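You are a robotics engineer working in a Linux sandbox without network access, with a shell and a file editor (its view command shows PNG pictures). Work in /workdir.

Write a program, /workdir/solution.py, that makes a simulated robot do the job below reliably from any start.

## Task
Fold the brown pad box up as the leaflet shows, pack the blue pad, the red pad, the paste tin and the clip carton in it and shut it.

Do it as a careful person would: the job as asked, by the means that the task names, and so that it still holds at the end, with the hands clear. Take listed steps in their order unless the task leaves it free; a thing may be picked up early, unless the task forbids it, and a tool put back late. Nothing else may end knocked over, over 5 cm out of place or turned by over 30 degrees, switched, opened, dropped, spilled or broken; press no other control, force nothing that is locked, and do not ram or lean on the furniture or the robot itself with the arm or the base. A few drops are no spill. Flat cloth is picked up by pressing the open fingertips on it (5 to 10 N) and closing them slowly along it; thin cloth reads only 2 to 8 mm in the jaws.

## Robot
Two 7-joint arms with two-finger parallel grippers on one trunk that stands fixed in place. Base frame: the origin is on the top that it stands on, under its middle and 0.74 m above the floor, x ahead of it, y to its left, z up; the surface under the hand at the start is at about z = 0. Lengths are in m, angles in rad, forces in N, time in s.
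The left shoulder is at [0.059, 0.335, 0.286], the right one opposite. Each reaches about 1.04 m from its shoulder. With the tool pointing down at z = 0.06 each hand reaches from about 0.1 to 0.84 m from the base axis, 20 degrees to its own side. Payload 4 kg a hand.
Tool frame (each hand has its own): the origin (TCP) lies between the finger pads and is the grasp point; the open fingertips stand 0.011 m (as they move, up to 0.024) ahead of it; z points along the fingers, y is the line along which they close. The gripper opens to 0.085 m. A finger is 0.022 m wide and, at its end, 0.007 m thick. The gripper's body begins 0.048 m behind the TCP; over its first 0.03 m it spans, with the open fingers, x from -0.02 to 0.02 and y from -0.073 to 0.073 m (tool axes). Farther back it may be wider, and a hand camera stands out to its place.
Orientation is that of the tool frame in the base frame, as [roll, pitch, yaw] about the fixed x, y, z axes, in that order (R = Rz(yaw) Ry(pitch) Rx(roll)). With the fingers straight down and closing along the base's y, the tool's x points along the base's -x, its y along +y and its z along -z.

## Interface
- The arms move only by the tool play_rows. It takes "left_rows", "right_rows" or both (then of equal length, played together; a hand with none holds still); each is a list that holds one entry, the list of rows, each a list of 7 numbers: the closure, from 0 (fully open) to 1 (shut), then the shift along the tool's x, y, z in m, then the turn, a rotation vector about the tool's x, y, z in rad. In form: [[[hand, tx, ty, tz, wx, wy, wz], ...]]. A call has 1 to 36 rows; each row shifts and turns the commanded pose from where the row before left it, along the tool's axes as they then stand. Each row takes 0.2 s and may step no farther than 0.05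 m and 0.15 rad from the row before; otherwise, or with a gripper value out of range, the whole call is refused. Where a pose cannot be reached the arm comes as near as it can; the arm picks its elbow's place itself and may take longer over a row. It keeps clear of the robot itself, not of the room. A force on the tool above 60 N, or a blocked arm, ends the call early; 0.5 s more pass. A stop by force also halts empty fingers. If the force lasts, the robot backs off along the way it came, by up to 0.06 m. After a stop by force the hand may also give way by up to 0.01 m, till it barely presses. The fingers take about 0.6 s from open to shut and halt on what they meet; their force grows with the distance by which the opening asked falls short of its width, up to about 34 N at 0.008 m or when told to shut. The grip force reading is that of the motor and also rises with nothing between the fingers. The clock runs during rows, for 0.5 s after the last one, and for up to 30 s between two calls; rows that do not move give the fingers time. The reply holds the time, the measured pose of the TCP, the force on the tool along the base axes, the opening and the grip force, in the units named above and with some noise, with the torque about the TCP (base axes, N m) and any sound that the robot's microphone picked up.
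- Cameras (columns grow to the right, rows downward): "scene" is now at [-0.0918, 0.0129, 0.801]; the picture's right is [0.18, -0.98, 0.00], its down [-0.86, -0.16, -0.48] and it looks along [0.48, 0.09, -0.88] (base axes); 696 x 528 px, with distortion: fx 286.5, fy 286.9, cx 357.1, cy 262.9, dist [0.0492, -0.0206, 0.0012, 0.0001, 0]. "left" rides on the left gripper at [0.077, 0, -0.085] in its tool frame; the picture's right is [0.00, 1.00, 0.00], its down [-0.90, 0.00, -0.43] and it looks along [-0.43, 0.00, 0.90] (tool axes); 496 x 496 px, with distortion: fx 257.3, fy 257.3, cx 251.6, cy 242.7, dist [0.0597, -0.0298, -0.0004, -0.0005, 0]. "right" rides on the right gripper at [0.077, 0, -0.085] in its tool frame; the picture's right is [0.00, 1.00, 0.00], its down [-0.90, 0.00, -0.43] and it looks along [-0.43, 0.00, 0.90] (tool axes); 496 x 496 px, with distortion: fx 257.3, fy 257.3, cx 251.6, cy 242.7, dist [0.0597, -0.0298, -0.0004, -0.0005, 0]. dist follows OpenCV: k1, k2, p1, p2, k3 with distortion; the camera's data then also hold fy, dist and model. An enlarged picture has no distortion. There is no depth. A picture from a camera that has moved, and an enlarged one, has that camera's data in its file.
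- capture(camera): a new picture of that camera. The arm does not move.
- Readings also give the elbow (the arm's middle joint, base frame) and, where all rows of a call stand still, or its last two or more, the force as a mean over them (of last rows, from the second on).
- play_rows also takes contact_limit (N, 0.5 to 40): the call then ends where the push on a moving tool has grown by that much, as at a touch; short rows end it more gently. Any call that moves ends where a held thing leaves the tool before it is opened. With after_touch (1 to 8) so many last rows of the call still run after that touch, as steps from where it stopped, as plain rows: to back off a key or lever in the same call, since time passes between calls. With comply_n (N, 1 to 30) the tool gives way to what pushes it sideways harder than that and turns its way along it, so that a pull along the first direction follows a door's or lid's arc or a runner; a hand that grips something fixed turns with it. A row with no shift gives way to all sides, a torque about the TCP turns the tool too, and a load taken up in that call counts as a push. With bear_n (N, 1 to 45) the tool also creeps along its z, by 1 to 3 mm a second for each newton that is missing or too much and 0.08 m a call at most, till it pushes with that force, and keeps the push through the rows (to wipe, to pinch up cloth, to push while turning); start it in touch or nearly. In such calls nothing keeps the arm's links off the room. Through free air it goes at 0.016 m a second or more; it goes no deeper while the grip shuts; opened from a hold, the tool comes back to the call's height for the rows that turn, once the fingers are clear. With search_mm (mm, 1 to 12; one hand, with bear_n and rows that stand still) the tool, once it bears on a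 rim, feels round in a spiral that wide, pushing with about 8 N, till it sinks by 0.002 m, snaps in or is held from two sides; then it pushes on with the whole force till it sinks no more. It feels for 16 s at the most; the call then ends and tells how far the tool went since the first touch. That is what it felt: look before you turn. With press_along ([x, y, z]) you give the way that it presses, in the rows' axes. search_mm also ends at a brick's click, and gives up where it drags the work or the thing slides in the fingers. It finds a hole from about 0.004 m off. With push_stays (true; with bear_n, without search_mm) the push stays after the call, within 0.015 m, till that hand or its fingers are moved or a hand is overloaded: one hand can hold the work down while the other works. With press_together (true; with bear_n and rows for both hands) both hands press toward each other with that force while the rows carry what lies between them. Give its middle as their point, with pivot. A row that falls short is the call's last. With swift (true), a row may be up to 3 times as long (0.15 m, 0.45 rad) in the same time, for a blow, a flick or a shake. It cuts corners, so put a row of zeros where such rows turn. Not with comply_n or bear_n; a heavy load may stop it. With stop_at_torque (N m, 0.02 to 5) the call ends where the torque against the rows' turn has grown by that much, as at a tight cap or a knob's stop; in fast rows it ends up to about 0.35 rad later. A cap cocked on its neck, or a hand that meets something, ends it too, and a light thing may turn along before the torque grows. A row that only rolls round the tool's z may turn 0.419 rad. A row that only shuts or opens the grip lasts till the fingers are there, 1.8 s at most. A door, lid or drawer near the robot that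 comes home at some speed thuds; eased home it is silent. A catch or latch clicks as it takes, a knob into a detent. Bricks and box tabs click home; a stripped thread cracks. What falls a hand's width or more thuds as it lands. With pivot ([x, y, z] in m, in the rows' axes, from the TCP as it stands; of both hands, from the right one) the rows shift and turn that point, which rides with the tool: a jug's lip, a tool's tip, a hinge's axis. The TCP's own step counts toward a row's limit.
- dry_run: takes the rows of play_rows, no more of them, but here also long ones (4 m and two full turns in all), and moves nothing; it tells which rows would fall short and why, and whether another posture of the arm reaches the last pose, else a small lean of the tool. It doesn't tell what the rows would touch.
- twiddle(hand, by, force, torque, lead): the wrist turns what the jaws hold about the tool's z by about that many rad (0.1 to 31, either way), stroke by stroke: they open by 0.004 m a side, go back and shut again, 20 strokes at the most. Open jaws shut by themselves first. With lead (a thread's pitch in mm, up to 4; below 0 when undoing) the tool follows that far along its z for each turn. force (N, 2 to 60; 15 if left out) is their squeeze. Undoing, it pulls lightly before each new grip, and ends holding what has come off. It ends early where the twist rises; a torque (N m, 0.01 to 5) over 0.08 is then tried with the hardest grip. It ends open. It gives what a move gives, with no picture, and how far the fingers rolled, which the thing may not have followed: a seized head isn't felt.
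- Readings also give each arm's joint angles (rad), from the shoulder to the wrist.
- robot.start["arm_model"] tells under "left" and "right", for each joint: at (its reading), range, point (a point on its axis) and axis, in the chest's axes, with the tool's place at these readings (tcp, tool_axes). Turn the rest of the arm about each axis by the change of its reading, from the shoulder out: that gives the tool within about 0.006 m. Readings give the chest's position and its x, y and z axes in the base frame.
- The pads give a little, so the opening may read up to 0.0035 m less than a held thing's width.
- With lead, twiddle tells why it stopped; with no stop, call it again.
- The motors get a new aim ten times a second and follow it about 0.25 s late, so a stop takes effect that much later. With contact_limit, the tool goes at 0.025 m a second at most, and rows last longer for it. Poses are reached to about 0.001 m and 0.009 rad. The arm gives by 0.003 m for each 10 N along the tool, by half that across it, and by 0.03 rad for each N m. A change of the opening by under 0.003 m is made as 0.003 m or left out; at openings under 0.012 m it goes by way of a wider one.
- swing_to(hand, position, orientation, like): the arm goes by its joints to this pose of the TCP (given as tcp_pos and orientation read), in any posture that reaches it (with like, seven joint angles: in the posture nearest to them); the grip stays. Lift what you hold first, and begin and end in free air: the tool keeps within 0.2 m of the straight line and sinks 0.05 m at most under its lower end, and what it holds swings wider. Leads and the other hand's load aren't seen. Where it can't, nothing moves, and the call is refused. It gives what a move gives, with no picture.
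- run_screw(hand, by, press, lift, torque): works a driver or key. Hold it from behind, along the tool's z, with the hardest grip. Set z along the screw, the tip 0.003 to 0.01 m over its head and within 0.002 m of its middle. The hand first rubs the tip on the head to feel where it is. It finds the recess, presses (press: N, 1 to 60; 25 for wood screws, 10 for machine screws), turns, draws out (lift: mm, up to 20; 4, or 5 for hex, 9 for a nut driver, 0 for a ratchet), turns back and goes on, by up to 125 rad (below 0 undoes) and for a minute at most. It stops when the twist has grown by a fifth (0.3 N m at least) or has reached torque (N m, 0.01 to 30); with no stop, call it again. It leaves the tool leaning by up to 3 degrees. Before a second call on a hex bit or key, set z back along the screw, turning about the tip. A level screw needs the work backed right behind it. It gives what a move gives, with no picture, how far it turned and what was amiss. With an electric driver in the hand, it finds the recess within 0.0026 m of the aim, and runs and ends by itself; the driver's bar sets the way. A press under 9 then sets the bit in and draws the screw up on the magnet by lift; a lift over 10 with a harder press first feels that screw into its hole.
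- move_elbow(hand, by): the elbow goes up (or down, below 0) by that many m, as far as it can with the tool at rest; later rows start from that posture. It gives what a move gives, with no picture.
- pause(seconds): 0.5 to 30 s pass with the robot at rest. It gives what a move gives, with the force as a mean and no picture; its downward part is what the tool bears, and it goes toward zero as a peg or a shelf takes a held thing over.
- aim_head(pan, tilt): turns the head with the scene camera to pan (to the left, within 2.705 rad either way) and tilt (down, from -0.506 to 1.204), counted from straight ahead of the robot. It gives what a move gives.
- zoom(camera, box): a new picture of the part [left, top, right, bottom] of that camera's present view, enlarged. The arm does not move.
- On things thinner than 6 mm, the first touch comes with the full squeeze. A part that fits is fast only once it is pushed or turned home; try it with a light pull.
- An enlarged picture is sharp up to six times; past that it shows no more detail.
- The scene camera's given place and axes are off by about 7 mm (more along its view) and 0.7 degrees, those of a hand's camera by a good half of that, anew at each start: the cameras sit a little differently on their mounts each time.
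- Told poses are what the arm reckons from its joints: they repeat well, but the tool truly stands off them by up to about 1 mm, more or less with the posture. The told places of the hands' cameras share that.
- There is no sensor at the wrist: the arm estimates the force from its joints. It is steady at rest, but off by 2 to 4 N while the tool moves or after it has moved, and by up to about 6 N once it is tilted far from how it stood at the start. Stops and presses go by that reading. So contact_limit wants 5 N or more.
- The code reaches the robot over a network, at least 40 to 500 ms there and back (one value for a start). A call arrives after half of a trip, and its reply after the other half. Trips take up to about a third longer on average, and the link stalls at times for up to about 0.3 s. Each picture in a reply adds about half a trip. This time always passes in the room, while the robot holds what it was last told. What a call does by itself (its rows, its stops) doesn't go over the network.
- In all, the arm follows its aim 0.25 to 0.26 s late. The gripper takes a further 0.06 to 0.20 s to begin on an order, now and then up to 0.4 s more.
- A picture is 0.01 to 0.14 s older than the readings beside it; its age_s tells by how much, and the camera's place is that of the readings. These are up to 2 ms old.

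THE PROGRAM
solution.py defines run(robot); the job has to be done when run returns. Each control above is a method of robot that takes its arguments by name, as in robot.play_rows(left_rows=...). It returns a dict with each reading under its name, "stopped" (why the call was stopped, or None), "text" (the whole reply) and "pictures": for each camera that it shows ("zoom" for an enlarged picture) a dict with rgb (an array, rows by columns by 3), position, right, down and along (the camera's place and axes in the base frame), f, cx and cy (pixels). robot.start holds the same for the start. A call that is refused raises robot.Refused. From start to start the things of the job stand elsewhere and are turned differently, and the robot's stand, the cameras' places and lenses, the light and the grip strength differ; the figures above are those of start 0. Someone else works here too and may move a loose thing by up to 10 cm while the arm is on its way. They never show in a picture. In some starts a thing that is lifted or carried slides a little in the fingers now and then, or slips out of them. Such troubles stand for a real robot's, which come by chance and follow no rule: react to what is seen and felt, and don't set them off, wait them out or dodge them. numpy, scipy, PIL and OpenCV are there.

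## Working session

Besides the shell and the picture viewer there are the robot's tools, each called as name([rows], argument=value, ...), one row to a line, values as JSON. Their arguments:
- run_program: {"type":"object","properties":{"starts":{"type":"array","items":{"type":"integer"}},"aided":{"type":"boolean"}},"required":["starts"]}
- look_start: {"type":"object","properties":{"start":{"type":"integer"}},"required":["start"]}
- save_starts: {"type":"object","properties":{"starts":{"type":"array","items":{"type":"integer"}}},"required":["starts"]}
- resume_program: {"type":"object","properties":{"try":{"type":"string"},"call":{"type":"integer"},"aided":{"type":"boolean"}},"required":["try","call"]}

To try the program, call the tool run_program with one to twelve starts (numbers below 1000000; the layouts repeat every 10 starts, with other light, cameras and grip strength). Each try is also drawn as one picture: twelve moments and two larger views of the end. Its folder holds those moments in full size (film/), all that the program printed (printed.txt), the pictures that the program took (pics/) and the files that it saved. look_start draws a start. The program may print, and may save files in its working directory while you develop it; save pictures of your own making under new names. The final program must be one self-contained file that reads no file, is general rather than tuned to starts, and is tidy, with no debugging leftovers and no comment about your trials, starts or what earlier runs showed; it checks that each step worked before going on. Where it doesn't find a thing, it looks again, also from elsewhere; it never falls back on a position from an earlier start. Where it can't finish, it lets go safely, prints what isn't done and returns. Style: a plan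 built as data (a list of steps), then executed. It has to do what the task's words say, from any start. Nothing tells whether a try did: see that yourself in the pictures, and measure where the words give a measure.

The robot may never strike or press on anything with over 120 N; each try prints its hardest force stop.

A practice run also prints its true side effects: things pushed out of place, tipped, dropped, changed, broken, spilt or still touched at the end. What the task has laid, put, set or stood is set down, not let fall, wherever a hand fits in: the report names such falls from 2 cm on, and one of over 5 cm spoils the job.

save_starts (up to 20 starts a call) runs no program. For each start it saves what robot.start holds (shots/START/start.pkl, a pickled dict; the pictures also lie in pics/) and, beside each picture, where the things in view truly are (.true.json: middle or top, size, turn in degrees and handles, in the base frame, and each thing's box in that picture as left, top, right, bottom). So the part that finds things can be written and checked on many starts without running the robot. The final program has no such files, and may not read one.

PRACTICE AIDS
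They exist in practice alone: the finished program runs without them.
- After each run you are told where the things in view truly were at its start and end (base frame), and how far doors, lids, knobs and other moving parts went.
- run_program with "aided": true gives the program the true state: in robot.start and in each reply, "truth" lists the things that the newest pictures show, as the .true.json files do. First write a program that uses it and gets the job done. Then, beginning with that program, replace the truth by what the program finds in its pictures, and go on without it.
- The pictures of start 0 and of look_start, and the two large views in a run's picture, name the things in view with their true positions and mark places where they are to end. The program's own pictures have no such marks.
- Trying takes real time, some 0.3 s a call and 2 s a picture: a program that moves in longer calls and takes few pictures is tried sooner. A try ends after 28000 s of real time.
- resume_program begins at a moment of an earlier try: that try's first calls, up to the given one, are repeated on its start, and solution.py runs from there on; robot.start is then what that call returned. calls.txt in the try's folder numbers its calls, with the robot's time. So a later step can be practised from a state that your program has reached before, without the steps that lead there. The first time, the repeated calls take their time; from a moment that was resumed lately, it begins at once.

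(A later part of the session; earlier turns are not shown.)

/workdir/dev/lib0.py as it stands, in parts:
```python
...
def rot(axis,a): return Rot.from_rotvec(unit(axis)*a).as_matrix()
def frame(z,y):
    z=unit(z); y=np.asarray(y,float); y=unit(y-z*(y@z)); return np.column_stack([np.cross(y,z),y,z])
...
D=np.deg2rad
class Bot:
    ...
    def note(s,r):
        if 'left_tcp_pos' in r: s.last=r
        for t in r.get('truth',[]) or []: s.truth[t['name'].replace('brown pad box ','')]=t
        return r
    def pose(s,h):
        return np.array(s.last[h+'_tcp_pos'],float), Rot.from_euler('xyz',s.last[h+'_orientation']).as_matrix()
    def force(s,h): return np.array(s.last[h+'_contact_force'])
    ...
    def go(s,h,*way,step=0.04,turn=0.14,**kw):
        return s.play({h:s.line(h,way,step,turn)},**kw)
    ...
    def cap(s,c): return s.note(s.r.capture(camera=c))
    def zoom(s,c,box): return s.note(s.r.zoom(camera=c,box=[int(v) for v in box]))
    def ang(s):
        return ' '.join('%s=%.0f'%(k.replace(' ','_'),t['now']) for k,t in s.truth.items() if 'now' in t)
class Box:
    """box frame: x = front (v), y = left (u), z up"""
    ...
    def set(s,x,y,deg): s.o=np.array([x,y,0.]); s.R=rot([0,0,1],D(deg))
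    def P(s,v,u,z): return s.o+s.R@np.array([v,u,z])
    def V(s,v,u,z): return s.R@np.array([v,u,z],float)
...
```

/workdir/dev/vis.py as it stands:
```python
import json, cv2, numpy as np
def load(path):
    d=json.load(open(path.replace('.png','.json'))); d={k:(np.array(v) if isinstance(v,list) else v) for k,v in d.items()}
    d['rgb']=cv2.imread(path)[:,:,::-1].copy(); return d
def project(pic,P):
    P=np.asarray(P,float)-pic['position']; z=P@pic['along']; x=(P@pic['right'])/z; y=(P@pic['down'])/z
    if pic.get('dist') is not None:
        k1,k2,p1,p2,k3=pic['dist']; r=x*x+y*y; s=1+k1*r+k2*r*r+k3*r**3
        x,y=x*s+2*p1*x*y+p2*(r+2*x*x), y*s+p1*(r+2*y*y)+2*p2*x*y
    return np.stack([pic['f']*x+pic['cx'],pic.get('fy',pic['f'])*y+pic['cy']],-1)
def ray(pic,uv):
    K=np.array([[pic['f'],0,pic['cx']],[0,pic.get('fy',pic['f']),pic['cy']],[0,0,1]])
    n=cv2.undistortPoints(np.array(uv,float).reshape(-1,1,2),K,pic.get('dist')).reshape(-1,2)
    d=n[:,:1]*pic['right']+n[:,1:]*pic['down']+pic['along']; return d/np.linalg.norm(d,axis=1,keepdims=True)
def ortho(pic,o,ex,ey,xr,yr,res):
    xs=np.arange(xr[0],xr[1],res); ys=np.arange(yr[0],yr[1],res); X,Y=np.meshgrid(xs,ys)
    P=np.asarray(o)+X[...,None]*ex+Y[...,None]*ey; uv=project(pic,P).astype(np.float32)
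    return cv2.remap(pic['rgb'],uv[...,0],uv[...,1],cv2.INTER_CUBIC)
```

run_program(starts=[4], aided=true)

```text
start 4: the program ran to its end; ended at 43 s after 22 calls; force stops 0; side effects: none; picture: runs/008_start4/film.png
truly, at the start (base frame, m): brown pad box middle [0.264, -0.018, 0.002], turned 92.0 degrees; blue pad middle [0.43, 0.238, 0.021], turned 89.0 degrees; brown pad box inside top [0.262, -0.018, 0.003], turned 92.0 degrees; red pad middle [0.353, 0.242, 0.021], turned 84.0 degrees; paste tin middle [0.274, 0.246, 0.023], turned 95.0 degrees; clip carton middle [0.199, 0.249, 0.023], turned 91.0 degrees; brown pad box inner wall middle [0.399, -0.014, 0.002], turned to -0.0 degrees (shut 90.0, open 0.0); brown pad box wall top middle [0.374, -0.015, 0.002], turned to -0.0 degrees (shut 90.0, open 0.0); brown pad box front wall middle [0.35, -0.015, 0.002], turned to -0.0 degrees (shut 90.0, open 0.0); brown pad box left front ear middle [0.356, -0.156, 0.002], turned to -0.0 degrees (shut 90.0, open 0.0); brown pad box right front ear middle [0.347, 0.125, 0.002], turned to -0.0 degrees (shut 90.0, open 0.0); brown pad box left side middle [0.268, -0.159, 0.002], turned to 0.0 degrees (shut 90.0, open 0.0); brown pad box right side middle [0.259, 0.122, 0.002], turned to 0.0 degrees (shut 90.0, open 0.0); pad kit board middle [0.314, 0.244, 0.006], turned 87.0 degrees; brown pad box back wall middle [0.178, -0.021, 0.002], turned to -0.0 degrees (shut 90.0, open 0.0); brown pad box left back ear middle [0.183, -0.161, 0.002], turned to 0.0 degrees (shut 90.0, open 0.0)
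truly, at the end (base frame, m): brown pad box middle [0.263, -0.018, 0.002], turned 92.0 degrees; blue pad middle [0.43, 0.238, 0.021], turned 89.0 degrees; red pad middle [0.353, 0.242, 0.021], turned 84.0 degrees; paste tin middle [0.274, 0.246, 0.023], turned 95.0 degrees; brown pad box right side middle [0.259, 0.122, 0.006], turned to 11.7 degrees (shut 90.0, open 0.0); brown pad box left side middle [0.268, -0.158, 0.006], turned to 11.9 degrees (shut 90.0, open 0.0); brown pad box left back ear middle [0.183, -0.161, 0.006], turned to 0.0 degrees (shut 90.0, open 0.0); brown pad box right back ear middle [0.174, 0.119, 0.006], turned to -0.0 degrees (shut 90.0, open 0.0); brown pad box right front ear middle [0.347, 0.125, 0.006], turned to -0.0 degrees (shut 90.0, open 0.0); pad kit board middle [0.314, 0.244, 0.006], turned 87.0 degrees; brown pad box left lid wing middle [0.099, -0.154, 0.002], turned to 0.1 degrees (shut 90.0, open 0.0); brown pad box right lid wing middle [0.09, 0.107, 0.002], turned to -0.0 degrees (shut 90.0, open 0.0); brown pad box front wall middle [0.349, -0.015, 0.002], turned to 0.0 degrees (shut 90.0, open 0.0); brown pad box back wall middle [0.178, -0.021, 0.002], turned to 0.0 degrees (shut 90.0, open 0.0); brown pad box wall top middle [0.374, -0.014, 0.002], turned to -0.0 degrees (shut 90.0, open 0.0); brown pad box inner wall middle [0.398, -0.014, 0.002], turned to -0.0 degrees (shut 90.0, open 0.0)
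truly, parts that move: brown pad box inner wall turns from 90 (shut) to 0 (open) degrees: -0 at the start, -0 to -0 on the way, -0 at the end; brown pad box wall top turns from 90 (shut) to 0 (open) degrees: -0 at the start, -0 to -0 on the way, -0 at the end; brown pad box front wall turns from 90 (shut) to 0 (open) degrees: -0 at the start, -0 to -0 on the way, 0 at the end; brown pad box left front ear turns from 90 (shut) to 0 (open) degrees: -0 at the start, -0 to -0 on the way, 0 at the end; brown pad box right front ear turns from 90 (shut) to 0 (open) degrees: -0 at the start, -0 to -0 on the way, -0 at the end; brown pad box left side turns from 90 (shut) to 0 (open) degrees: 0 at the start, 0 to 33 on the way, 11.9 at the end; brown pad box right side turns from 90 (shut) to 0 (open) degrees: 0 at the start, 0 to 32.7 on the way, 11.7 at the end; brown pad box back wall turns from 90 (shut) to 0 (open) degrees: -0 at the start, -0.2 to 0.1 on the way, 0 at the end
 -0.2  2.5] [  -0.  -175.8   -0.1] F[-1.5  4.1  2.2] ang 0.0 0.0 [0.264, -0.018, 0.002] 0
edge  [  0.4 167.6  -0.1] F[-1.3  4.5  5.2] [   0.  -167.5   -0.1] F[ 0.2 -2.8  4.9] ang 0.0 -0.0 [0.264, -0.018, 0.002] 0
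6  [ -0.1 166.7   1.3] F[-0.3  4.8  0.5] [  -1.7 -167.8    1.6] F[-1.4 -3.3  0.4] ang 0.1 0.2 [0.263, -0.019, 0.003] 0
12  [ -0.5 166.7   4.7] F[0.  6.6 0.6] [  -1.3 -167.4    4.4] F[-1.  -5.9 -0.5] ang 0.6 0.7 [0.263, -0.018, 0.006] 0
20  [  0.3 166.4   9.2] F[ 0.  11.1  1.3] [  -1.9 -166.6    9.5] F[ 0.1 -9.9 -0.7] ang 2.6 2.8 [0.263, -0.018, 0.009] 0
30  [ -0.5 163.   14.4] F[ 0.1 13.   0.7] [  -2.6 -164.1   14.7] F[  0.7 -13.4   1.3] ang 20.3 20.5 [0.262, -0.019, 0.002] 0
mid  [ -0.2 158.1  22.2] F[-1.9 27.7 13.2] [  -3.2 -158.7   22.7] F[  2.7 -27.6  13.5] ang 32.7 33.0 [0.262, -0.019, 0.002] 0
released  [  0.4 174.3  20. ] F[ 0.6 -0.4  0.3] [   0.2 -175.1   19.5] F[-0.2  1.3  0.8] ang 11.7 11.9 [0.263, -0.018, 0.002] 0
0  [ -0.3 126.5  24.7] F[0.3 0.2 0.4] [  -0.3 -127.4   25.1] F[-0.   2.2 -0.7] ang 11.7 11.9 [0.263, -0.018, 0.002] 0
released  [ -0.2 164.8  24.9] F[-0.3 -1.7  0.4] [  -0.  -165.7   25. ] F[-0.7  1.8 -1. ] ang 11.7 11.9 [0.263, -0.018, 0.002] 0
0.008  [ -0.1 118.5  24.7] F[-0.  -1.2  1.6] [  -0.1 -118.7   25. ] F[-1.2  2.8  0.3] ang 11.7 11.9 [0.263, -0.018, 0.002] 0
released  [ -0.1 164.7  24.7] F[-1.7 -0.3  0. ] [  -0.  -165.2   25.3] F[-1.2  0.9 -0.8] ang 11.7 11.9 [0.263, -0.018, 0.002] 0
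0.016  [ -0.1 110.9  24.5] F[1.6 0.5 1.5] [   0.2 -111.2   25.1] F[-0.6  1.2  0.1] ang 11.7 11.9 [0.263, -0.018, 0.002] 0
released  [  0.  165.2  24.6] F[-1.2 -0.5  0.2] [   0.  -165.2   25.4] F[-1.2  0.7 -0.1] ang 11.7 11.9 [0.263, -0.018, 0.002] 0
0.024  [ -0.3 103.6  24.3] F[ 0.8 -0.5  1.7] [  -0.1 -102.9   25.6] F[-0.5  3.2  0.2] ang 11.7 11.9 [0.263, -0.018, 0.002] 0
released  [ -0.6 165.1  24.6] F[-0.1 -0.9  0.5] [   0.2 -165.2   24.8] F[0.9 2.4 0.3] ang 11.7 11.9 [0.263, -0.018, 0.002] 0
0.034  [ 0.1 93.2 24.5] F[ 0.3 -0.4  0. ] [  0.5 -93.6  25. ] F[-1.2  0.8 -0.1] ang 11.7 11.9 [0.263, -0.018, 0.002] 0
released  [ -0.1 164.9  25.4] F[-0.7 -2.   0.2] [  -0.3 -165.2   25.8] F[-1.   1.7  0.4] ang 11.7 11.9 [0.263, -0.018, 0.002] 0
wait  [  0.1 164.8  25.2] F[-1.  -1.8  0. ] [   0.  -165.3   25.3] F[-0.6  1.6  0. ] ang 11.7 11.9 [0.263, -0.018, 0.002] 0
inner_wall=-0 wall_top=-0 front_wall=0 left_front_ear=0 right_front_ear=-0 left_side=12 right_side=12 back_wall=0 left_back_ear=0 right_back_ear=-0 right_lid_wing=-0 left_lid_wing=0
```

```bash
cd /workdir; cat $(ls -d runs/* | tail -1)/printed.txt | cut -c1-220 | head -12
```

```text
down  [ -0.1 175.2  -0.2] F[-2.2 -0.2  2.5] [  -0.  -175.8   -0.1] F[-1.5  4.1  2.2] ang 0.0 0.0 [0.264, -0.018, 0.002] 0
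edge  [  0.4 167.6  -0.1] F[-1.3  4.5  5.2] [   0.  -167.5   -0.1] F[ 0.2 -2.8  4.9] ang 0.0 -0.0 [0.264, -0.018, 0.002] 0
6  [ -0.1 166.7   1.3] F[-0.3  4.8  0.5] [  -1.7 -167.8    1.6] F[-1.4 -3.3  0.4] ang 0.1 0.2 [0.263, -0.019, 0.003] 0
12  [ -0.5 166.7   4.7] F[0.  6.6 0.6] [  -1.3 -167.4    4.4] F[-1.  -5.9 -0.5] ang 0.6 0.7 [0.263, -0.018, 0.006] 0
20  [  0.3 166.4   9.2] F[ 0.  11.1  1.3] [  -1.9 -166.6    9.5] F[ 0.1 -9.9 -0.7] ang 2.6 2.8 [0.263, -0.018, 0.009] 0
30  [ -0.5 163.   14.4] F[ 0.1 13.   0.7] [  -2.6 -164.1   14.7] F[  0.7 -13.4   1.3] ang 20.3 20.5 [0.262, -0.019, 0.002] 0
mid  [ -0.2 158.1  22.2] F[-1.9 27.7 13.2] [  -3.2 -158.7   22.7] F[  2.7 -27.6  13.5] ang 32.7 33.0 [0.262, -0.019, 0.002] 0
released  [  0.4 174.3  20. ] F[ 0.6 -0.4  0.3] [   0.2 -175.1   19.5] F[-0.2  1.3  0.8] ang 11.7 11.9 [0.263, -0.018, 0.002] 0
0  [ -0.3 126.5  24.7] F[0.3 0.2 0.4] [  -0.3 -127.4   25.1] F[-0.   2.2 -0.7] ang 11.7 11.9 [0.263, -0.018, 0.002] 0
released  [ -0.2 164.8  24.9] F[-0.3 -1.7  0.4] [  -0.  -165.7   25. ] F[-0.7  1.8 -1. ] ang 11.7 11.9 [0.263, -0.018, 0.002] 0
0.008  [ -0.1 118.5  24.7] F[-0.  -1.2  1.6] [  -0.1 -118.7   25. ] F[-1.2  2.8  0.3] ang 11.7 11.9 [0.263, -0.018, 0.002] 0
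released  [ -0.1 164.7  24.7] F[-1.7 -0.3  0. ] [  -0.  -165.2   25.3] F[-1.2  0.9 -0.8] ang 11.7 11.9 [0.263, -0.018, 0.002] 0
```

```bash
cd /workdir; cat >> dev/lib0.py <<'EOF'
CL=np.array([0,0.25,0.5,0.75,1.0]); WD=np.array([0.0851,0.0643,0.0419,0.0211,0.0]); TP=np.array([0.011,0.018,0.0225,0.0242,0.024])
def closure(w): return float(np.interp(w,WD[::-1],CL[::-1]))
def reach(w): return float(np.interp(w,WD[::-1],TP[::-1]))
UP=np.array([0,0,1.])
TH=0.0065
def pinch_pose(H,out,d,w,tilt,press,flip,squeeze=0.0,z0=0.003):
    """anchor finger's back corner at distance d inside hinge point H; hand tilted inward by tilt"""
    yv=out*np.cos(tilt)+UP*np.sin(tilt); zv=out*np.sin(tilt)-UP*np.cos(tilt)
    A=H-out*d+UP*(z0-press)
    p=A+yv*(w/2+TH)-zv*reach(w)
    return p,frame(zv,yv*flip),closure(max(w-squeeze,0))
def edge_geo(d,L,a,depth):
    """opening and tilt that put the flap's lower outer corner on the outer pad, depth above its tip"""
    ex=d+L*np.cos(a)+0.0015*np.sin(a); ez=-0.0015+L*np.sin(a)-0.0015*np.cos(a)
    r=np.hypot(ex,ez); off=np.arcsin(depth/r)
    return r*np.cos(off)-TH, np.arctan2(ez,ex)-off
EOF
cat > dev/e3.py <<'EOF'
def run(robot):
    b=Bot(robot); B=Box(b); B.set(0.2637,-0.018,1.8)
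    h='right'; name='left side'
    def st(s):
        p,R=b.pose(h); q,Q=b.cmd[h]
        print(s,'dp',np.round(B.R.T@(p-q)*1e3,1),'F',np.round(B.R.T@b.force(h),1),'w',b.last[h+'_gripper_width'],b.last[h+'_grip_force'],'ang',b.truth[name]['now'],b.truth['brown pad box']['centre'],b.truth['brown pad box']['tilt'])
    H=B.P(0,-0.119,0); out=B.V(0,-1,0); d=0.042; L=0.042; fl=-1
    p,R,g=pinch_pose(H,out,d,0.085,D(-2),-0.01,fl)
    b.go(h,(p+UP*0.1,R,0),(p,R,0),pinch_pose(H,out,d,0.085,D(-2),0.003,fl)); st('down')
    def arc(a0,a1,depth,sq=0.003,press=0.004,da=5):
        path=[]
        for a in np.linspace(a0,a1,int(abs(a1-a0)/da)+1):
            w,t=edge_geo(d,L,D(a),depth); path.append(pinch_pose(H,out,d,w,t,press,fl,sq))
        b.go(h,*path); st('arc %d w %.4f tilt %.0f'%(a1,w,np.rad2deg(t)))
        return w,t
    arc(0,0,0.0005); arc(0,10,0.0005); arc(10,25,0.0005); w,t=arc(25,40,0.0005)
    def reseat(w,t,t2=0):
        b.go(h,pinch_pose(H,out,d,min(w+0.012,0.085),t,0.003,fl),pinch_pose(H,out,d,0.085,t,0.003,fl),pinch_pose(H,out,d,0.085,t2,0.003,fl),step=0.005,turn=0.1); st('released')
        a=D(b.truth[name]['now']); return np.rad2deg(a), L*np.sin(a)-0.003
    a,dep=reseat(w,t)
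    arc(a,a,dep,0.001); w,t=arc(a,65,dep,0.001)
    a,dep=reseat(w,t)
    arc(a,a,dep,0.001); w,t=arc(a,90,dep,0.001)
    b.cap('scene')
    w,t=arc(90,112,dep,0.001)
    b.cap(h)
    a,dep=reseat(w,t)
    b.note(robot.pause(seconds=5)); st('wait')
    # grasp the wall, carry it toward the mast
    Rd=frame([0,0,-1],B.V(0,1,0))
    b.go(h,(b.cmd[h][0]+UP*0.06,),(B.P(0,-0.119,0.08),Rd,0.5),(B.P(0,-0.119,0.036),),(None,None,1),(None,),(None,),(None,)); st('grasp')
    for t in (20,30):
        Q=rot(B.V(-1,0,0),D(t)); Hh=B.P(0,-0.119,0.0015)
        b.go(h,(Hh+Q@(UP*0.0345),Q@Rd)); st('tilt %d'%t)
    b.go(h,(B.P(0,-0.119,0.036),Rd)); st('back')
    b.go(h,(B.P(0,-0.119,0.07),Rd)); st('lift'); b.cap('scene'); print(b.ang())
    b.go(h,(B.P(0,-0.119,0.10),Rd)); st('lift'); b.cap('scene'); print(b.ang())
    b.zoom('scene',[250,200,480,400])
EOF
cat dev/lib0.py dev/e3.py > solution.py
```

```text
(no output)
```

run_program(starts=[4], aided=true)

```text
start 4: the program ran to its end; ended at 54 s after 25 calls; force stops 0; side effects: none; picture: runs/009_start4/film.png
truly, at the start (base frame, m): brown pad box middle [0.264, -0.018, 0.002], turned 92.0 degrees; blue pad middle [0.43, 0.238, 0.021], turned 89.0 degrees; brown pad box inside top [0.262, -0.018, 0.003], turned 92.0 degrees; red pad middle [0.353, 0.242, 0.021], turned 84.0 degrees; paste tin middle [0.274, 0.246, 0.023], turned 95.0 degrees; clip carton middle [0.199, 0.249, 0.023], turned 91.0 degrees; brown pad box inner wall middle [0.399, -0.014, 0.002], turned to -0.0 degrees (shut 90.0, open 0.0); brown pad box wall top middle [0.374, -0.015, 0.002], turned to -0.0 degrees (shut 90.0, open 0.0); brown pad box front wall middle [0.35, -0.015, 0.002], turned to -0.0 degrees (shut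 90.0, open 0.0); brown pad box left front ear middle [0.356, -0.156, 0.002], turned to -0.0 degrees (shut 90.0, open 0.0); brown pad box right front ear middle [0.347, 0.125, 0.002], turned to -0.0 degrees (shut 90.0, open 0.0); brown pad box left side middle [0.268, -0.159, 0.002], turned to 0.0 degrees (shut 90.0, open 0.0); brown pad box right side middle [0.259, 0.122, 0.002], turned to 0.0 degrees (shut 90.0, open 0.0); pad kit board middle [0.314, 0.244, 0.006], turned 87.0 degrees; brown pad box back wall middle [0.178, -0.021, 0.002], turned to -0.0 degrees (shut 90.0, open 0.0); brown pad box left back ear middle [0.183, -0.161, 0.002], turned to 0.0 degrees (shut 90.0, open 0.0)
truly, at the end (base frame, m): brown pad box middle [0.262, -0.003, 0.002], turned 92.0 degrees; blue pad middle [0.43, 0.238, 0.021], turned 89.0 degrees; brown pad box inside top [0.26, -0.003, 0.003], turned 92.0 degrees; red pad middle [0.353, 0.242, 0.021], turned 84.0 degrees; paste tin middle [0.274, 0.246, 0.023], turned 95.0 degrees; clip carton middle [0.199, 0.249, 0.023], turned 91.0 degrees; brown pad box left side middle [0.267, -0.143, 0.008], turned to 16.7 degrees (shut 90.0, open 0.0); brown pad box left back ear middle [0.181, -0.145, 0.008], turned to 0.1 degrees (shut 90.0, open 0.0); brown pad box left front ear middle [0.354, -0.14, 0.008], turned to -0.0 degrees (shut 90.0, open 0.0); brown pad box front wall middle [0.347, 0.0, 0.002], turned to 0.0 degrees (shut 90.0, open 0.0); brown pad box back wall middle [0.176, -0.006, 0.002], turned to -0.0 degrees (shut 90.0, open 0.0); brown pad box left lid wing middle [0.097, -0.139, 0.002], turned to 0.0 degrees (shut 90.0, open 0.0); brown pad box wall top middle [0.372, 0.001, 0.002], turned to -0.0 degrees (shut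 90.0, open 0.0); brown pad box inner wall middle [0.397, 0.002, 0.002], turned to -0.0 degrees (shut 90.0, open 0.0); brown pad box lid middle [0.096, -0.009, 0.002], turned to 0.0 degrees (shut 90.0, open 0.0); brown pad box right side middle [0.257, 0.138, 0.002], turned to 0.1 degrees (shut 90.0, open 0.0)
truly, parts that move: brown pad box inner wall turns from 90 (shut) to 0 (open) degrees: -0 at the start, -0 to -0 on the way, -0 at the end; brown pad box wall top turns from 90 (shut) to 0 (open) degrees: -0 at the start, -0 to -0 on the way, -0 at the end; brown pad box front wall turns from 90 (shut) to 0 (open) degrees: -0 at the start, -0 to 0.1 on the way, 0 at the end; brown pad box left front ear turns from 90 (shut) to 0 (open) degrees: -0 at the start, -0 to -0 on the way, -0 at the end; brown pad box right front ear turns from 90 (shut) to 0 (open) degrees: -0 at the start, -0 to -0 on the way, -0 at the end; brown pad box left side turns from 90 (shut) to 0 (open) degrees: 0 at the start, 0 to 22.5 on the way, 16.7 at the end; brown pad box right side turns from 90 (shut) to 0 (open) degrees: 0 at the start, 0 to 0.1 on the way, 0.1 at the end; brown pad box back wall turns from 90 (shut) to 0 (open) degrees: -0 at the start, -0 to 0.1 on the way, -0 at the end
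down dp [ 0.8 -0.   2.9] F [0.  1.3 9.6] w 0.0858 1.1 ang 0.0 [0.264, -0.018, 0.002] 0
arc 0 w 0.0776 tilt -2 dp [ 0.6 -1.6  5.1] F [ 0.9 -3.  15.3] w 0.0765 8.8 ang 0.2 [0.264, -0.018, 0.002] 0
arc 10 w 0.0772 tilt 3 dp [ 0.7 -1.9  3.6] F [ 0.4 -2.1 11.3] w 0.0755 8.3 ang 6.7 [0.264, -0.018, 0.002] 0
arc 25 w 0.0756 tilt 10 dp [ 0.6 -1.5  3. ] F [-0.6 -0.5  9.8] w 0.0736 7.1 ang 18.7 [0.264, -0.017, 0.002] 0
arc 40 w 0.0725 tilt 18 dp [1.  0.9 1.7] F [-0.9  2.7  4.7] w 0.0701 1.6 ang 3.1 [0.264, -0.017, 0.002] 0
released dp [ 0.8 -0.2  2.1] F [0.2 1.6 5.8] w 0.0851 2.9 ang 3.1 [0.264, -0.017, 0.002] 0
arc 3 w 0.0775 tilt 0 dp [1.1 0.1 3.2] F [-0.7  0.9  9.3] w 0.0774 4.5 ang 3.7 [0.264, -0.017, 0.002] 0
arc 65 w 0.0644 tilt 31 dp [ 0.1 -0.8  1. ] F [-1.3  2.9  3.4] w 0.0624 0.0 ang 5.0 [0.264, -0.019, 0.002] 0
released dp [ 0.7 -1.2  2.1] F [-0.5  0.9  3.5] w 0.0858 2.2 ang 5.0 [0.264, -0.02, 0.002] 0
arc 5 w 0.0775 tilt 0 dp [ 0.4 -2.1  3.4] F [ 0.9 -0.8  6.2] w 0.0774 5.1 ang 6.3 [0.264, -0.02, 0.002] 0
arc 90 w 0.0529 tilt 42 dp [ 0.4 -0.9  0.8] F [-0.3  4.6  4.9] w 0.0525 0.0 ang 22.5 [0.262, -0.006, 0.002] 0
arc 112 w 0.0405 tilt 53 dp [ 0.3 -0.9  1. ] F [0.1 2.7 4.9] w 0.0403 0.0 ang 22.5 [0.262, -0.005, 0.002] 0
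released dp [ 0.2 -1.2  1.7] F [-0.5  1.   3.2] w 0.0858 1.2 ang 22.5 [0.262, -0.004, 0.002] 0
wait dp [ 0.2 -1.2  1.7] F [-0.6  1.   3.1] w 0.0858 0.9 ang 22.5 [0.262, -0.004, 0.002] 0
grasp dp [ 0.5 -1.4  0.8] F [-1.5  2.7  0.6] w 0.0 30.9 ang 16.7 [0.262, -0.003, 0.002] 0
tilt 20 dp [ 0.7 -1.7  0.5] F [-0.3 -0.2  0.5] w 0.0 30.5 ang 16.7 [0.262, -0.003, 0.002] 0
tilt 30 dp [ 0.2 -1.2  0.7] F [-0.   2.4  1.8] w 0.0 29.8 ang 16.7 [0.262, -0.003, 0.002] 0
back dp [ 0.2 -0.6  0.5] F [-1.6  1.7  1.1] w 0.0 30.2 ang 16.7 [0.262, -0.003, 0.002] 0
lift dp [ 0.1 -1.1  0.9] F [-0.4  1.8  0.3] w 0.0 30.2 ang 16.7 [0.262, -0.003, 0.002] 0
inner_wall=-0 wall_top=-0 front_wall=0 left_front_ear=-0 right_front_ear=-0 left_side=17 right_side=0 back_wall=-0 left_back_ear=0 left_lid_wing=0 lid=0 right_back_ear=0 lid_flap=0
lift dp [ 0.5 -1.5  0.9] F [-0.3  2.2 -0.5] w 0.0 29.4 ang 16.7 [0.262, -0.003, 0.002] 0
inner_wall=-0 wall_top=-0 front_wall=0 left_front_ear=-0 right_front_ear=-0 left_side=17 right_side=0 back_wall=-0 left_back_ear=0 left_lid_wing=0 lid=0 right_back_ear=0 lid_flap=0
```

```bash
cd /workdir; cat $(ls -d runs/* | tail -1)/printed.txt | cut -c1-220 | head -8
```

```text
down dp [ 0.8 -0.   2.9] F [0.  1.3 9.6] w 0.0858 1.1 ang 0.0 [0.264, -0.018, 0.002] 0
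arc 0 w 0.0776 tilt -2 dp [ 0.6 -1.6  5.1] F [ 0.9 -3.  15.3] w 0.0765 8.8 ang 0.2 [0.264, -0.018, 0.002] 0
arc 10 w 0.0772 tilt 3 dp [ 0.7 -1.9  3.6] F [ 0.4 -2.1 11.3] w 0.0755 8.3 ang 6.7 [0.264, -0.018, 0.002] 0
arc 25 w 0.0756 tilt 10 dp [ 0.6 -1.5  3. ] F [-0.6 -0.5  9.8] w 0.0736 7.1 ang 18.7 [0.264, -0.017, 0.002] 0
arc 40 w 0.0725 tilt 18 dp [1.  0.9 1.7] F [-0.9  2.7  4.7] w 0.0701 1.6 ang 3.1 [0.264, -0.017, 0.002] 0
released dp [ 0.8 -0.2  2.1] F [0.2 1.6 5.8] w 0.0851 2.9 ang 3.1 [0.264, -0.017, 0.002] 0
arc 3 w 0.0775 tilt 0 dp [1.1 0.1 3.2] F [-0.7  0.9  9.3] w 0.0774 4.5 ang 3.7 [0.264, -0.017, 0.002] 0
arc 65 w 0.0644 tilt 31 dp [ 0.1 -0.8  1. ] F [-1.3  2.9  3.4] w 0.0624 0.0 ang 5.0 [0.264, -0.019, 0.002] 0
```

```bash
cd /workdir; python3 - <<'EOF'
s=open('dev/lib0.py').read()
s=s.replace("def reach(w): return float(np.interp(w,WD[::-1],TP[::-1]))","def reach(w): return 0.0242-0.0572+np.sqrt(0.0572**2-(w/2-0.0063)**2)")
open('dev/lib0.py','w').write(s)
EOF
cat > dev/e3.py <<'EOF'
def run(robot):
    b=Bot(robot); B=Box(b); B.set(0.2637,-0.018,1.8)
    h='right'; name='left side'
    def st(s):
        p,R=b.pose(h); q,Q=b.cmd[h]
        print(s,'dp',np.round(B.R.T@(p-q)*1e3,1),'dr %.1f'%np.rad2deg((B.R.T@Rot.from_matrix(R@Q.T).as_rotvec())[0]),'F',np.round(B.R.T@b.force(h),1),'M',(B.R.T@b.last[h+'_moment'])[0].round(2),'w',b.last[h+'_gripper_width'],b.last[h+'_grip_force'],'ang',b.truth[name]['now'],b.truth['brown pad box']['centre'][:2],b.truth['brown pad box']['tilt'])
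    H=B.P(0,-0.119,0); out=B.V(0,-1,0); d=0.042; L=0.042; fl=-1; PR=0.009
    p,R,g=pinch_pose(H,out,d,0.085,D(-2),-0.01,fl)
    b.go(h,(p+UP*0.1,R,0),(p,R,0),pinch_pose(H,out,d,0.085,D(0),PR,fl)); st('down')
    def arc(a0,a1,depth,sq=0.004,press=PR,da=5):
        path=[]
        for a in np.linspace(a0,a1,int(abs(a1-a0)/da)+1):
            w,t=edge_geo(d,L,D(a),depth); path.append(pinch_pose(H,out,d,w,t+D(2),press,fl,sq))
        b.go(h,*path); st('arc %d w %.4f tilt %.0f'%(a1,w,np.rad2deg(t)))
        return w,t
    arc(0,0,0.0005)
    for a in range(0,50,10): w,t=arc(a+5,a+10,0.0005)
    def reseat(w,t,t2=0):
        b.go(h,pinch_pose(H,out,d,min(w+0.012,0.085),t,0.005,fl),pinch_pose(H,out,d,0.085,t,0.005,fl),pinch_pose(H,out,d,0.085,t2,0.005,fl),step=0.005,turn=0.1); st('released')
        a=D(b.truth[name]['now']); return np.rad2deg(a), L*np.sin(a)-0.005
    a,dep=reseat(w,t)
    if a<10: return
    arc(a,a,dep,0.002); arc(a,50,dep,0.002); w,t=arc(50,70,dep,0.002)
    a,dep=reseat(w,t)
    arc(a,a,dep,0.002); arc(a,70,dep,0.002); w,t=arc(70,90,dep,0.002)
    b.cap('scene')
    w,t=arc(90,112,dep,0.002)
    b.cap(h)
    a,dep=reseat(w,t)
    b.note(robot.pause(seconds=3)); st('wait')
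    if a<70: return
    b.cap('scene')
    # grasp the wall
    Rd=frame([0,0,-1],B.V(0,1,0))
    b.go(h,(b.cmd[h][0]+UP*0.06,),(B.P(0,-0.119,0.08),Rd,0.5),(B.P(0,-0.119,0.036),),(None,None,1),(None,),(None,),(None,)); st('grasp')
    for t in (20,30):
        Q=rot(B.V(-1,0,0),D(t)); Hh=B.P(0,-0.119,0.0015)
        b.go(h,(Hh+Q@(UP*0.0345),Q@Rd)); st('tilt %d'%t)
    b.go(h,(B.P(0,-0.119,0.036),Rd)); st('back')
    b.go(h,(B.P(0,-0.119,0.07),Rd)); st('lift'); b.cap('scene'); print(b.ang())
    b.go(h,(B.P(0,-0.119,0.10),Rd)); st('lift'); b.cap('scene'); print(b.ang())
    b.zoom('scene',[250,200,480,400])
EOF
cat dev/lib0.py dev/e3.py > solution.py
```

```text
(no output)
```

run_program(starts=[4], aided=true)

```text
start 4: the program ran to its end; ended at 43 s after 20 calls; force stops 0; side effects: pad box is still touched; picture: runs/010_start4/film.png
truly, at the start (base frame, m): brown pad box middle [0.264, -0.018, 0.002], turned 92.0 degrees; blue pad middle [0.43, 0.238, 0.021], turned 89.0 degrees; brown pad box inside top [0.262, -0.018, 0.003], turned 92.0 degrees; red pad middle [0.353, 0.242, 0.021], turned 84.0 degrees; paste tin middle [0.274, 0.246, 0.023], turned 95.0 degrees; clip carton middle [0.199, 0.249, 0.023], turned 91.0 degrees; brown pad box inner wall middle [0.399, -0.014, 0.002], turned to -0.0 degrees (shut 90.0, open 0.0); brown pad box wall top middle [0.374, -0.015, 0.002], turned to -0.0 degrees (shut 90.0, open 0.0); brown pad box front wall middle [0.35, -0.015, 0.002], turned to -0.0 degrees (shut 90.0, open 0.0); brown pad box left front ear middle [0.356, -0.156, 0.002], turned to -0.0 degrees (shut 90.0, open 0.0); brown pad box right front ear middle [0.347, 0.125, 0.002], turned to -0.0 degrees (shut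 90.0, open 0.0); brown pad box left side middle [0.268, -0.159, 0.002], turned to 0.0 degrees (shut 90.0, open 0.0); brown pad box right side middle [0.259, 0.122, 0.002], turned to 0.0 degrees (shut 90.0, open 0.0); pad kit board middle [0.314, 0.244, 0.006], turned 87.0 degrees; brown pad box back wall middle [0.178, -0.021, 0.002], turned to -0.0 degrees (shut 90.0, open 0.0); brown pad box left back ear middle [0.183, -0.161, 0.002], turned to 0.0 degrees (shut 90.0, open 0.0)
truly, at the end (base frame, m): brown pad box middle [0.262, 0.002, 0.002], turned 92.0 degrees; blue pad middle [0.43, 0.238, 0.021], turned 89.0 degrees; brown pad box inside top [0.26, 0.002, 0.003], turned 92.0 degrees; red pad middle [0.353, 0.242, 0.021], turned 84.0 degrees; paste tin middle [0.274, 0.246, 0.023], turned 95.0 degrees; clip carton middle [0.199, 0.249, 0.023], turned 91.0 degrees; brown pad box left side middle [0.267, -0.138, 0.008], turned to 18.4 degrees (shut 90.0, open 0.0); brown pad box left back ear middle [0.182, -0.14, 0.008], turned to 0.1 degrees (shut 90.0, open 0.0); brown pad box left front ear middle [0.354, -0.134, 0.008], turned to 0.0 degrees (shut 90.0, open 0.0); brown pad box front wall middle [0.347, 0.005, 0.002], turned to 0.1 degrees (shut 90.0, open 0.0); brown pad box back wall middle [0.176, -0.001, 0.002], turned to 0.0 degrees (shut 90.0, open 0.0); brown pad box left lid wing middle [0.097, -0.134, 0.002], turned to 0.1 degrees (shut 90.0, open 0.0); brown pad box wall top middle [0.372, 0.006, 0.002], turned to -0.0 degrees (shut 90.0, open 0.0); brown pad box inner wall middle [0.397, 0.007, 0.002], turned to -0.0 degrees (shut 90.0, open 0.0); brown pad box lid middle [0.096, -0.004, 0.002], turned to -0.0 degrees (shut 90.0, open 0.0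); brown pad box lid flap middle [0.019, -0.007, 0.002], turned to -0.0 degrees (shut 90.0, open 0.0)
truly, parts that move: brown pad box inner wall turns from 90 (shut) to 0 (open) degrees: -0 at the start, -0 to -0 on the way, -0 at the end; brown pad box wall top turns from 90 (shut) to 0 (open) degrees: -0 at the start, -0 to -0 on the way, -0 at the end; brown pad box front wall turns from 90 (shut) to 0 (open) degrees: -0 at the start, -0 to 0.2 on the way, 0.1 at the end; brown pad box left front ear turns from 90 (shut) to 0 (open) degrees: -0 at the start, -0 to -0 on the way, 0 at the end; brown pad box right front ear turns from 90 (shut) to 0 (open) degrees: -0 at the start, -0 to -0 on the way, -0 at the end; brown pad box left side turns from 90 (shut) to 0 (open) degrees: 0 at the start, 0 to 37.8 on the way, 18.4 at the end; brown pad box right side turns from 90 (shut) to 0 (open) degrees: 0 at the start, 0 to 0.1 on the way, 0.1 at the end; brown pad box back wall turns from 90 (shut) to 0 (open) degrees: -0 at the start, -0 to 0.1 on the way, 0 at the end
down dp [0.5 2.4 6.3] dr 0.8 F [-3.   6.2 17.1] M 0.07 w 0.0864 3.0 ang 0.1 [0.264, -0.018] 0
arc 0 w 0.0776 tilt -2 dp [ 0.6 -1.9  7.4] dr 1.2 F [ 0.1 -4.1 20.3] M 0.39 w 0.0774 23.9 ang 0.1 [0.264, -0.019] 0
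arc 10 w 0.0772 tilt 3 dp [ 0.8 -2.3  6.8] dr 1.7 F [-0.7 -3.1 20.7] M 0.3 w 0.0771 21.0 ang 8.7 [0.264, -0.019] 0
arc 20 w 0.0763 tilt 8 dp [ 0.6 -2.1  6.9] dr 1.2 F [-2.7 -3.4 20.1] M 0.39 w 0.0755 18.3 ang 18.7 [0.264, -0.019] 0
arc 30 w 0.0747 tilt 13 dp [ 1.  -2.8  7.3] dr 0.8 F [-0.2 -5.  19.2] M 0.17 w 0.073 16.1 ang 28.6 [0.264, -0.019] 0
arc 40 w 0.0725 tilt 18 dp [ 0.9 -3.   6.9] dr 0.6 F [-0.2 -3.4 19.8] M -0.0 w 0.0707 14.5 ang 37.8 [0.264, -0.019] 0
STOP stopped in row 2 (right hand): the held thing left the tool; the commanded pose is now the measured one
arc 50 w 0.0697 tilt 23 dp [0. 0. 0.] dr 0.0 F [0.9 1.2 3.3] M -0.29 w 0.0656 0.3 ang 16.6 [0.264, -0.016] 0
released dp [0.4 0.9 2. ] dr 0.5 F [-1.2  3.2  6.9] M -0.08 w 0.0864 2.9 ang 16.6 [0.264, -0.015] 0
arc 16 w 0.0764 tilt 1 dp [0.7 1.  5.1] dr 0.7 F [-1.9  2.5 12.7] M 0.05 w 0.0765 9.9 ang 19.3 [0.264, -0.015] 0
STOP stopped in row 7 (right hand): the held thing left the tool; the commanded pose is now the measured one
arc 50 w 0.0694 tilt 18 dp [0. 0. 0.] dr 0.0 F [-0.4  1.4  2.3] M -0.31 w 0.0675 0.9 ang 28.9 [0.263, -0.007] 0
arc 70 w 0.0620 tilt 27 dp [-0.4  1.4  0.4] dr -0.1 F [-1.7  2.6  5. ] M -0.31 w 0.0608 0.0 ang 18.0 [0.262, -0.001] 0
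released dp [0.3 1.2 2. ] dr 0.1 F [-1.3  3.6  5.3] M 0.04 w 0.0864 3.4 ang 18.0 [0.262, -0.001] 0
arc 18 w 0.0761 tilt 1 dp [1.2 2.6 2.3] dr 0.8 F [-1.1  5.   7.1] M 0.14 w 0.0765 3.9 ang 18.0 [0.264, -0.005] 0
arc 70 w 0.0619 tilt 26 dp [ 0.1 -0.2  0.4] dr -0.1 F [-0.3  0.4  3.3] M -0.24 w 0.0605 0.0 ang 18.4 [0.263, -0.004] 0
arc 90 w 0.0524 tilt 35 dp [-0.6 -0.2 -0.2] dr -0.3 F [-0.2  0.8  4. ] M -0.3 w 0.0512 0.0 ang 18.4 [0.263, -0.003] 0
arc 112 w 0.0398 tilt 44 dp [-0.1 -0.2 -0.1] dr -0.0 F [0.  1.1 4.1] M -0.36 w 0.0397 0.0 ang 18.4 [0.262, -0.001] 0
released dp [-0.1  1.6  2.2] dr 0.4 F [-1.   3.4  6.2] M -0.04 w 0.0864 3.0 ang 18.4 [0.262, 0.002] 0
wait dp [-0.1  1.6  2.1] dr 0.4 F [-1.3  3.7  6.9] M -0.03 w 0.0864 3.8 ang 18.4 [0.262, 0.002] 0
```

```bash
cd /workdir; cat $(ls -d runs/* | tail -1)/printed.txt | cut -c1-220 | head -12
```

```text
down dp [0.5 2.4 6.3] dr 0.8 F [-3.   6.2 17.1] M 0.07 w 0.0864 3.0 ang 0.1 [0.264, -0.018] 0
arc 0 w 0.0776 tilt -2 dp [ 0.6 -1.9  7.4] dr 1.2 F [ 0.1 -4.1 20.3] M 0.39 w 0.0774 23.9 ang 0.1 [0.264, -0.019] 0
arc 10 w 0.0772 tilt 3 dp [ 0.8 -2.3  6.8] dr 1.7 F [-0.7 -3.1 20.7] M 0.3 w 0.0771 21.0 ang 8.7 [0.264, -0.019] 0
arc 20 w 0.0763 tilt 8 dp [ 0.6 -2.1  6.9] dr 1.2 F [-2.7 -3.4 20.1] M 0.39 w 0.0755 18.3 ang 18.7 [0.264, -0.019] 0
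arc 30 w 0.0747 tilt 13 dp [ 1.  -2.8  7.3] dr 0.8 F [-0.2 -5.  19.2] M 0.17 w 0.073 16.1 ang 28.6 [0.264, -0.019] 0
arc 40 w 0.0725 tilt 18 dp [ 0.9 -3.   6.9] dr 0.6 F [-0.2 -3.4 19.8] M -0.0 w 0.0707 14.5 ang 37.8 [0.264, -0.019] 0
STOP stopped in row 2 (right hand): the held thing left the tool; the commanded pose is now the measured one
arc 50 w 0.0697 tilt 23 dp [0. 0. 0.] dr 0.0 F [0.9 1.2 3.3] M -0.29 w 0.0656 0.3 ang 16.6 [0.264, -0.016] 0
released dp [0.4 0.9 2. ] dr 0.5 F [-1.2  3.2  6.9] M -0.08 w 0.0864 2.9 ang 16.6 [0.264, -0.015] 0
arc 16 w 0.0764 tilt 1 dp [0.7 1.  5.1] dr 0.7 F [-1.9  2.5 12.7] M 0.05 w 0.0765 9.9 ang 19.3 [0.264, -0.015] 0
STOP stopped in row 7 (right hand): the held thing left the tool; the commanded pose is now the measured one
arc 50 w 0.0694 tilt 18 dp [0. 0. 0.] dr 0.0 F [-0.4  1.4  2.3] M -0.31 w 0.0675 0.9 ang 28.9 [0.263, -0.007] 0
```

```bash
cd /workdir/dev; cat > t.py <<'EOF'
from vis import *
ims=[]
for n,box in (('005_start4/pics/012_left',(270,90,496,260)),('003_start8/pics/002_scene',(330,380,510,515)),('003_start8/pics/006_scene',(100,330,380,520)),('002_start6/pics/006_zoom',(200,370,696,524))):
    p=load(f'../runs/{n}.png'); s=760/(box[2]-box[0])
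    im=cv2.resize(p['rgb'][box[1]:box[3],box[0]:box[2]],None,fx=s,fy=s,interpolation=cv2.INTER_CUBIC)
    im=np.clip(im*1.5,0,255).astype(np.uint8)
    t=np.linspace(0,6.283,40)
    for c,r in (((0,0),0.05),((0.06,-0.33),0.046)):
        for z,col in ((0,(255,0,0)),(0.03,(0,255,0))):
            uv=project(p,np.c_[c[0]+r*np.cos(t),c[1]+r*np.sin(t),t*0+z])
            for q in uv: cv2.circle(im,tuple(((q-box[:2]+0.5)*s).astype(int)),1,col,-1)
    ims.append(cv2.copyMakeBorder(im,0,600-im.shape[0],0,0,0))
cv2.imwrite('m.png',np.vstack([np.hstack(ims[:2]),np.hstack(ims[2:])])[:,:,::-1])
EOF
python3 t.py
```

```text
(no output)
```

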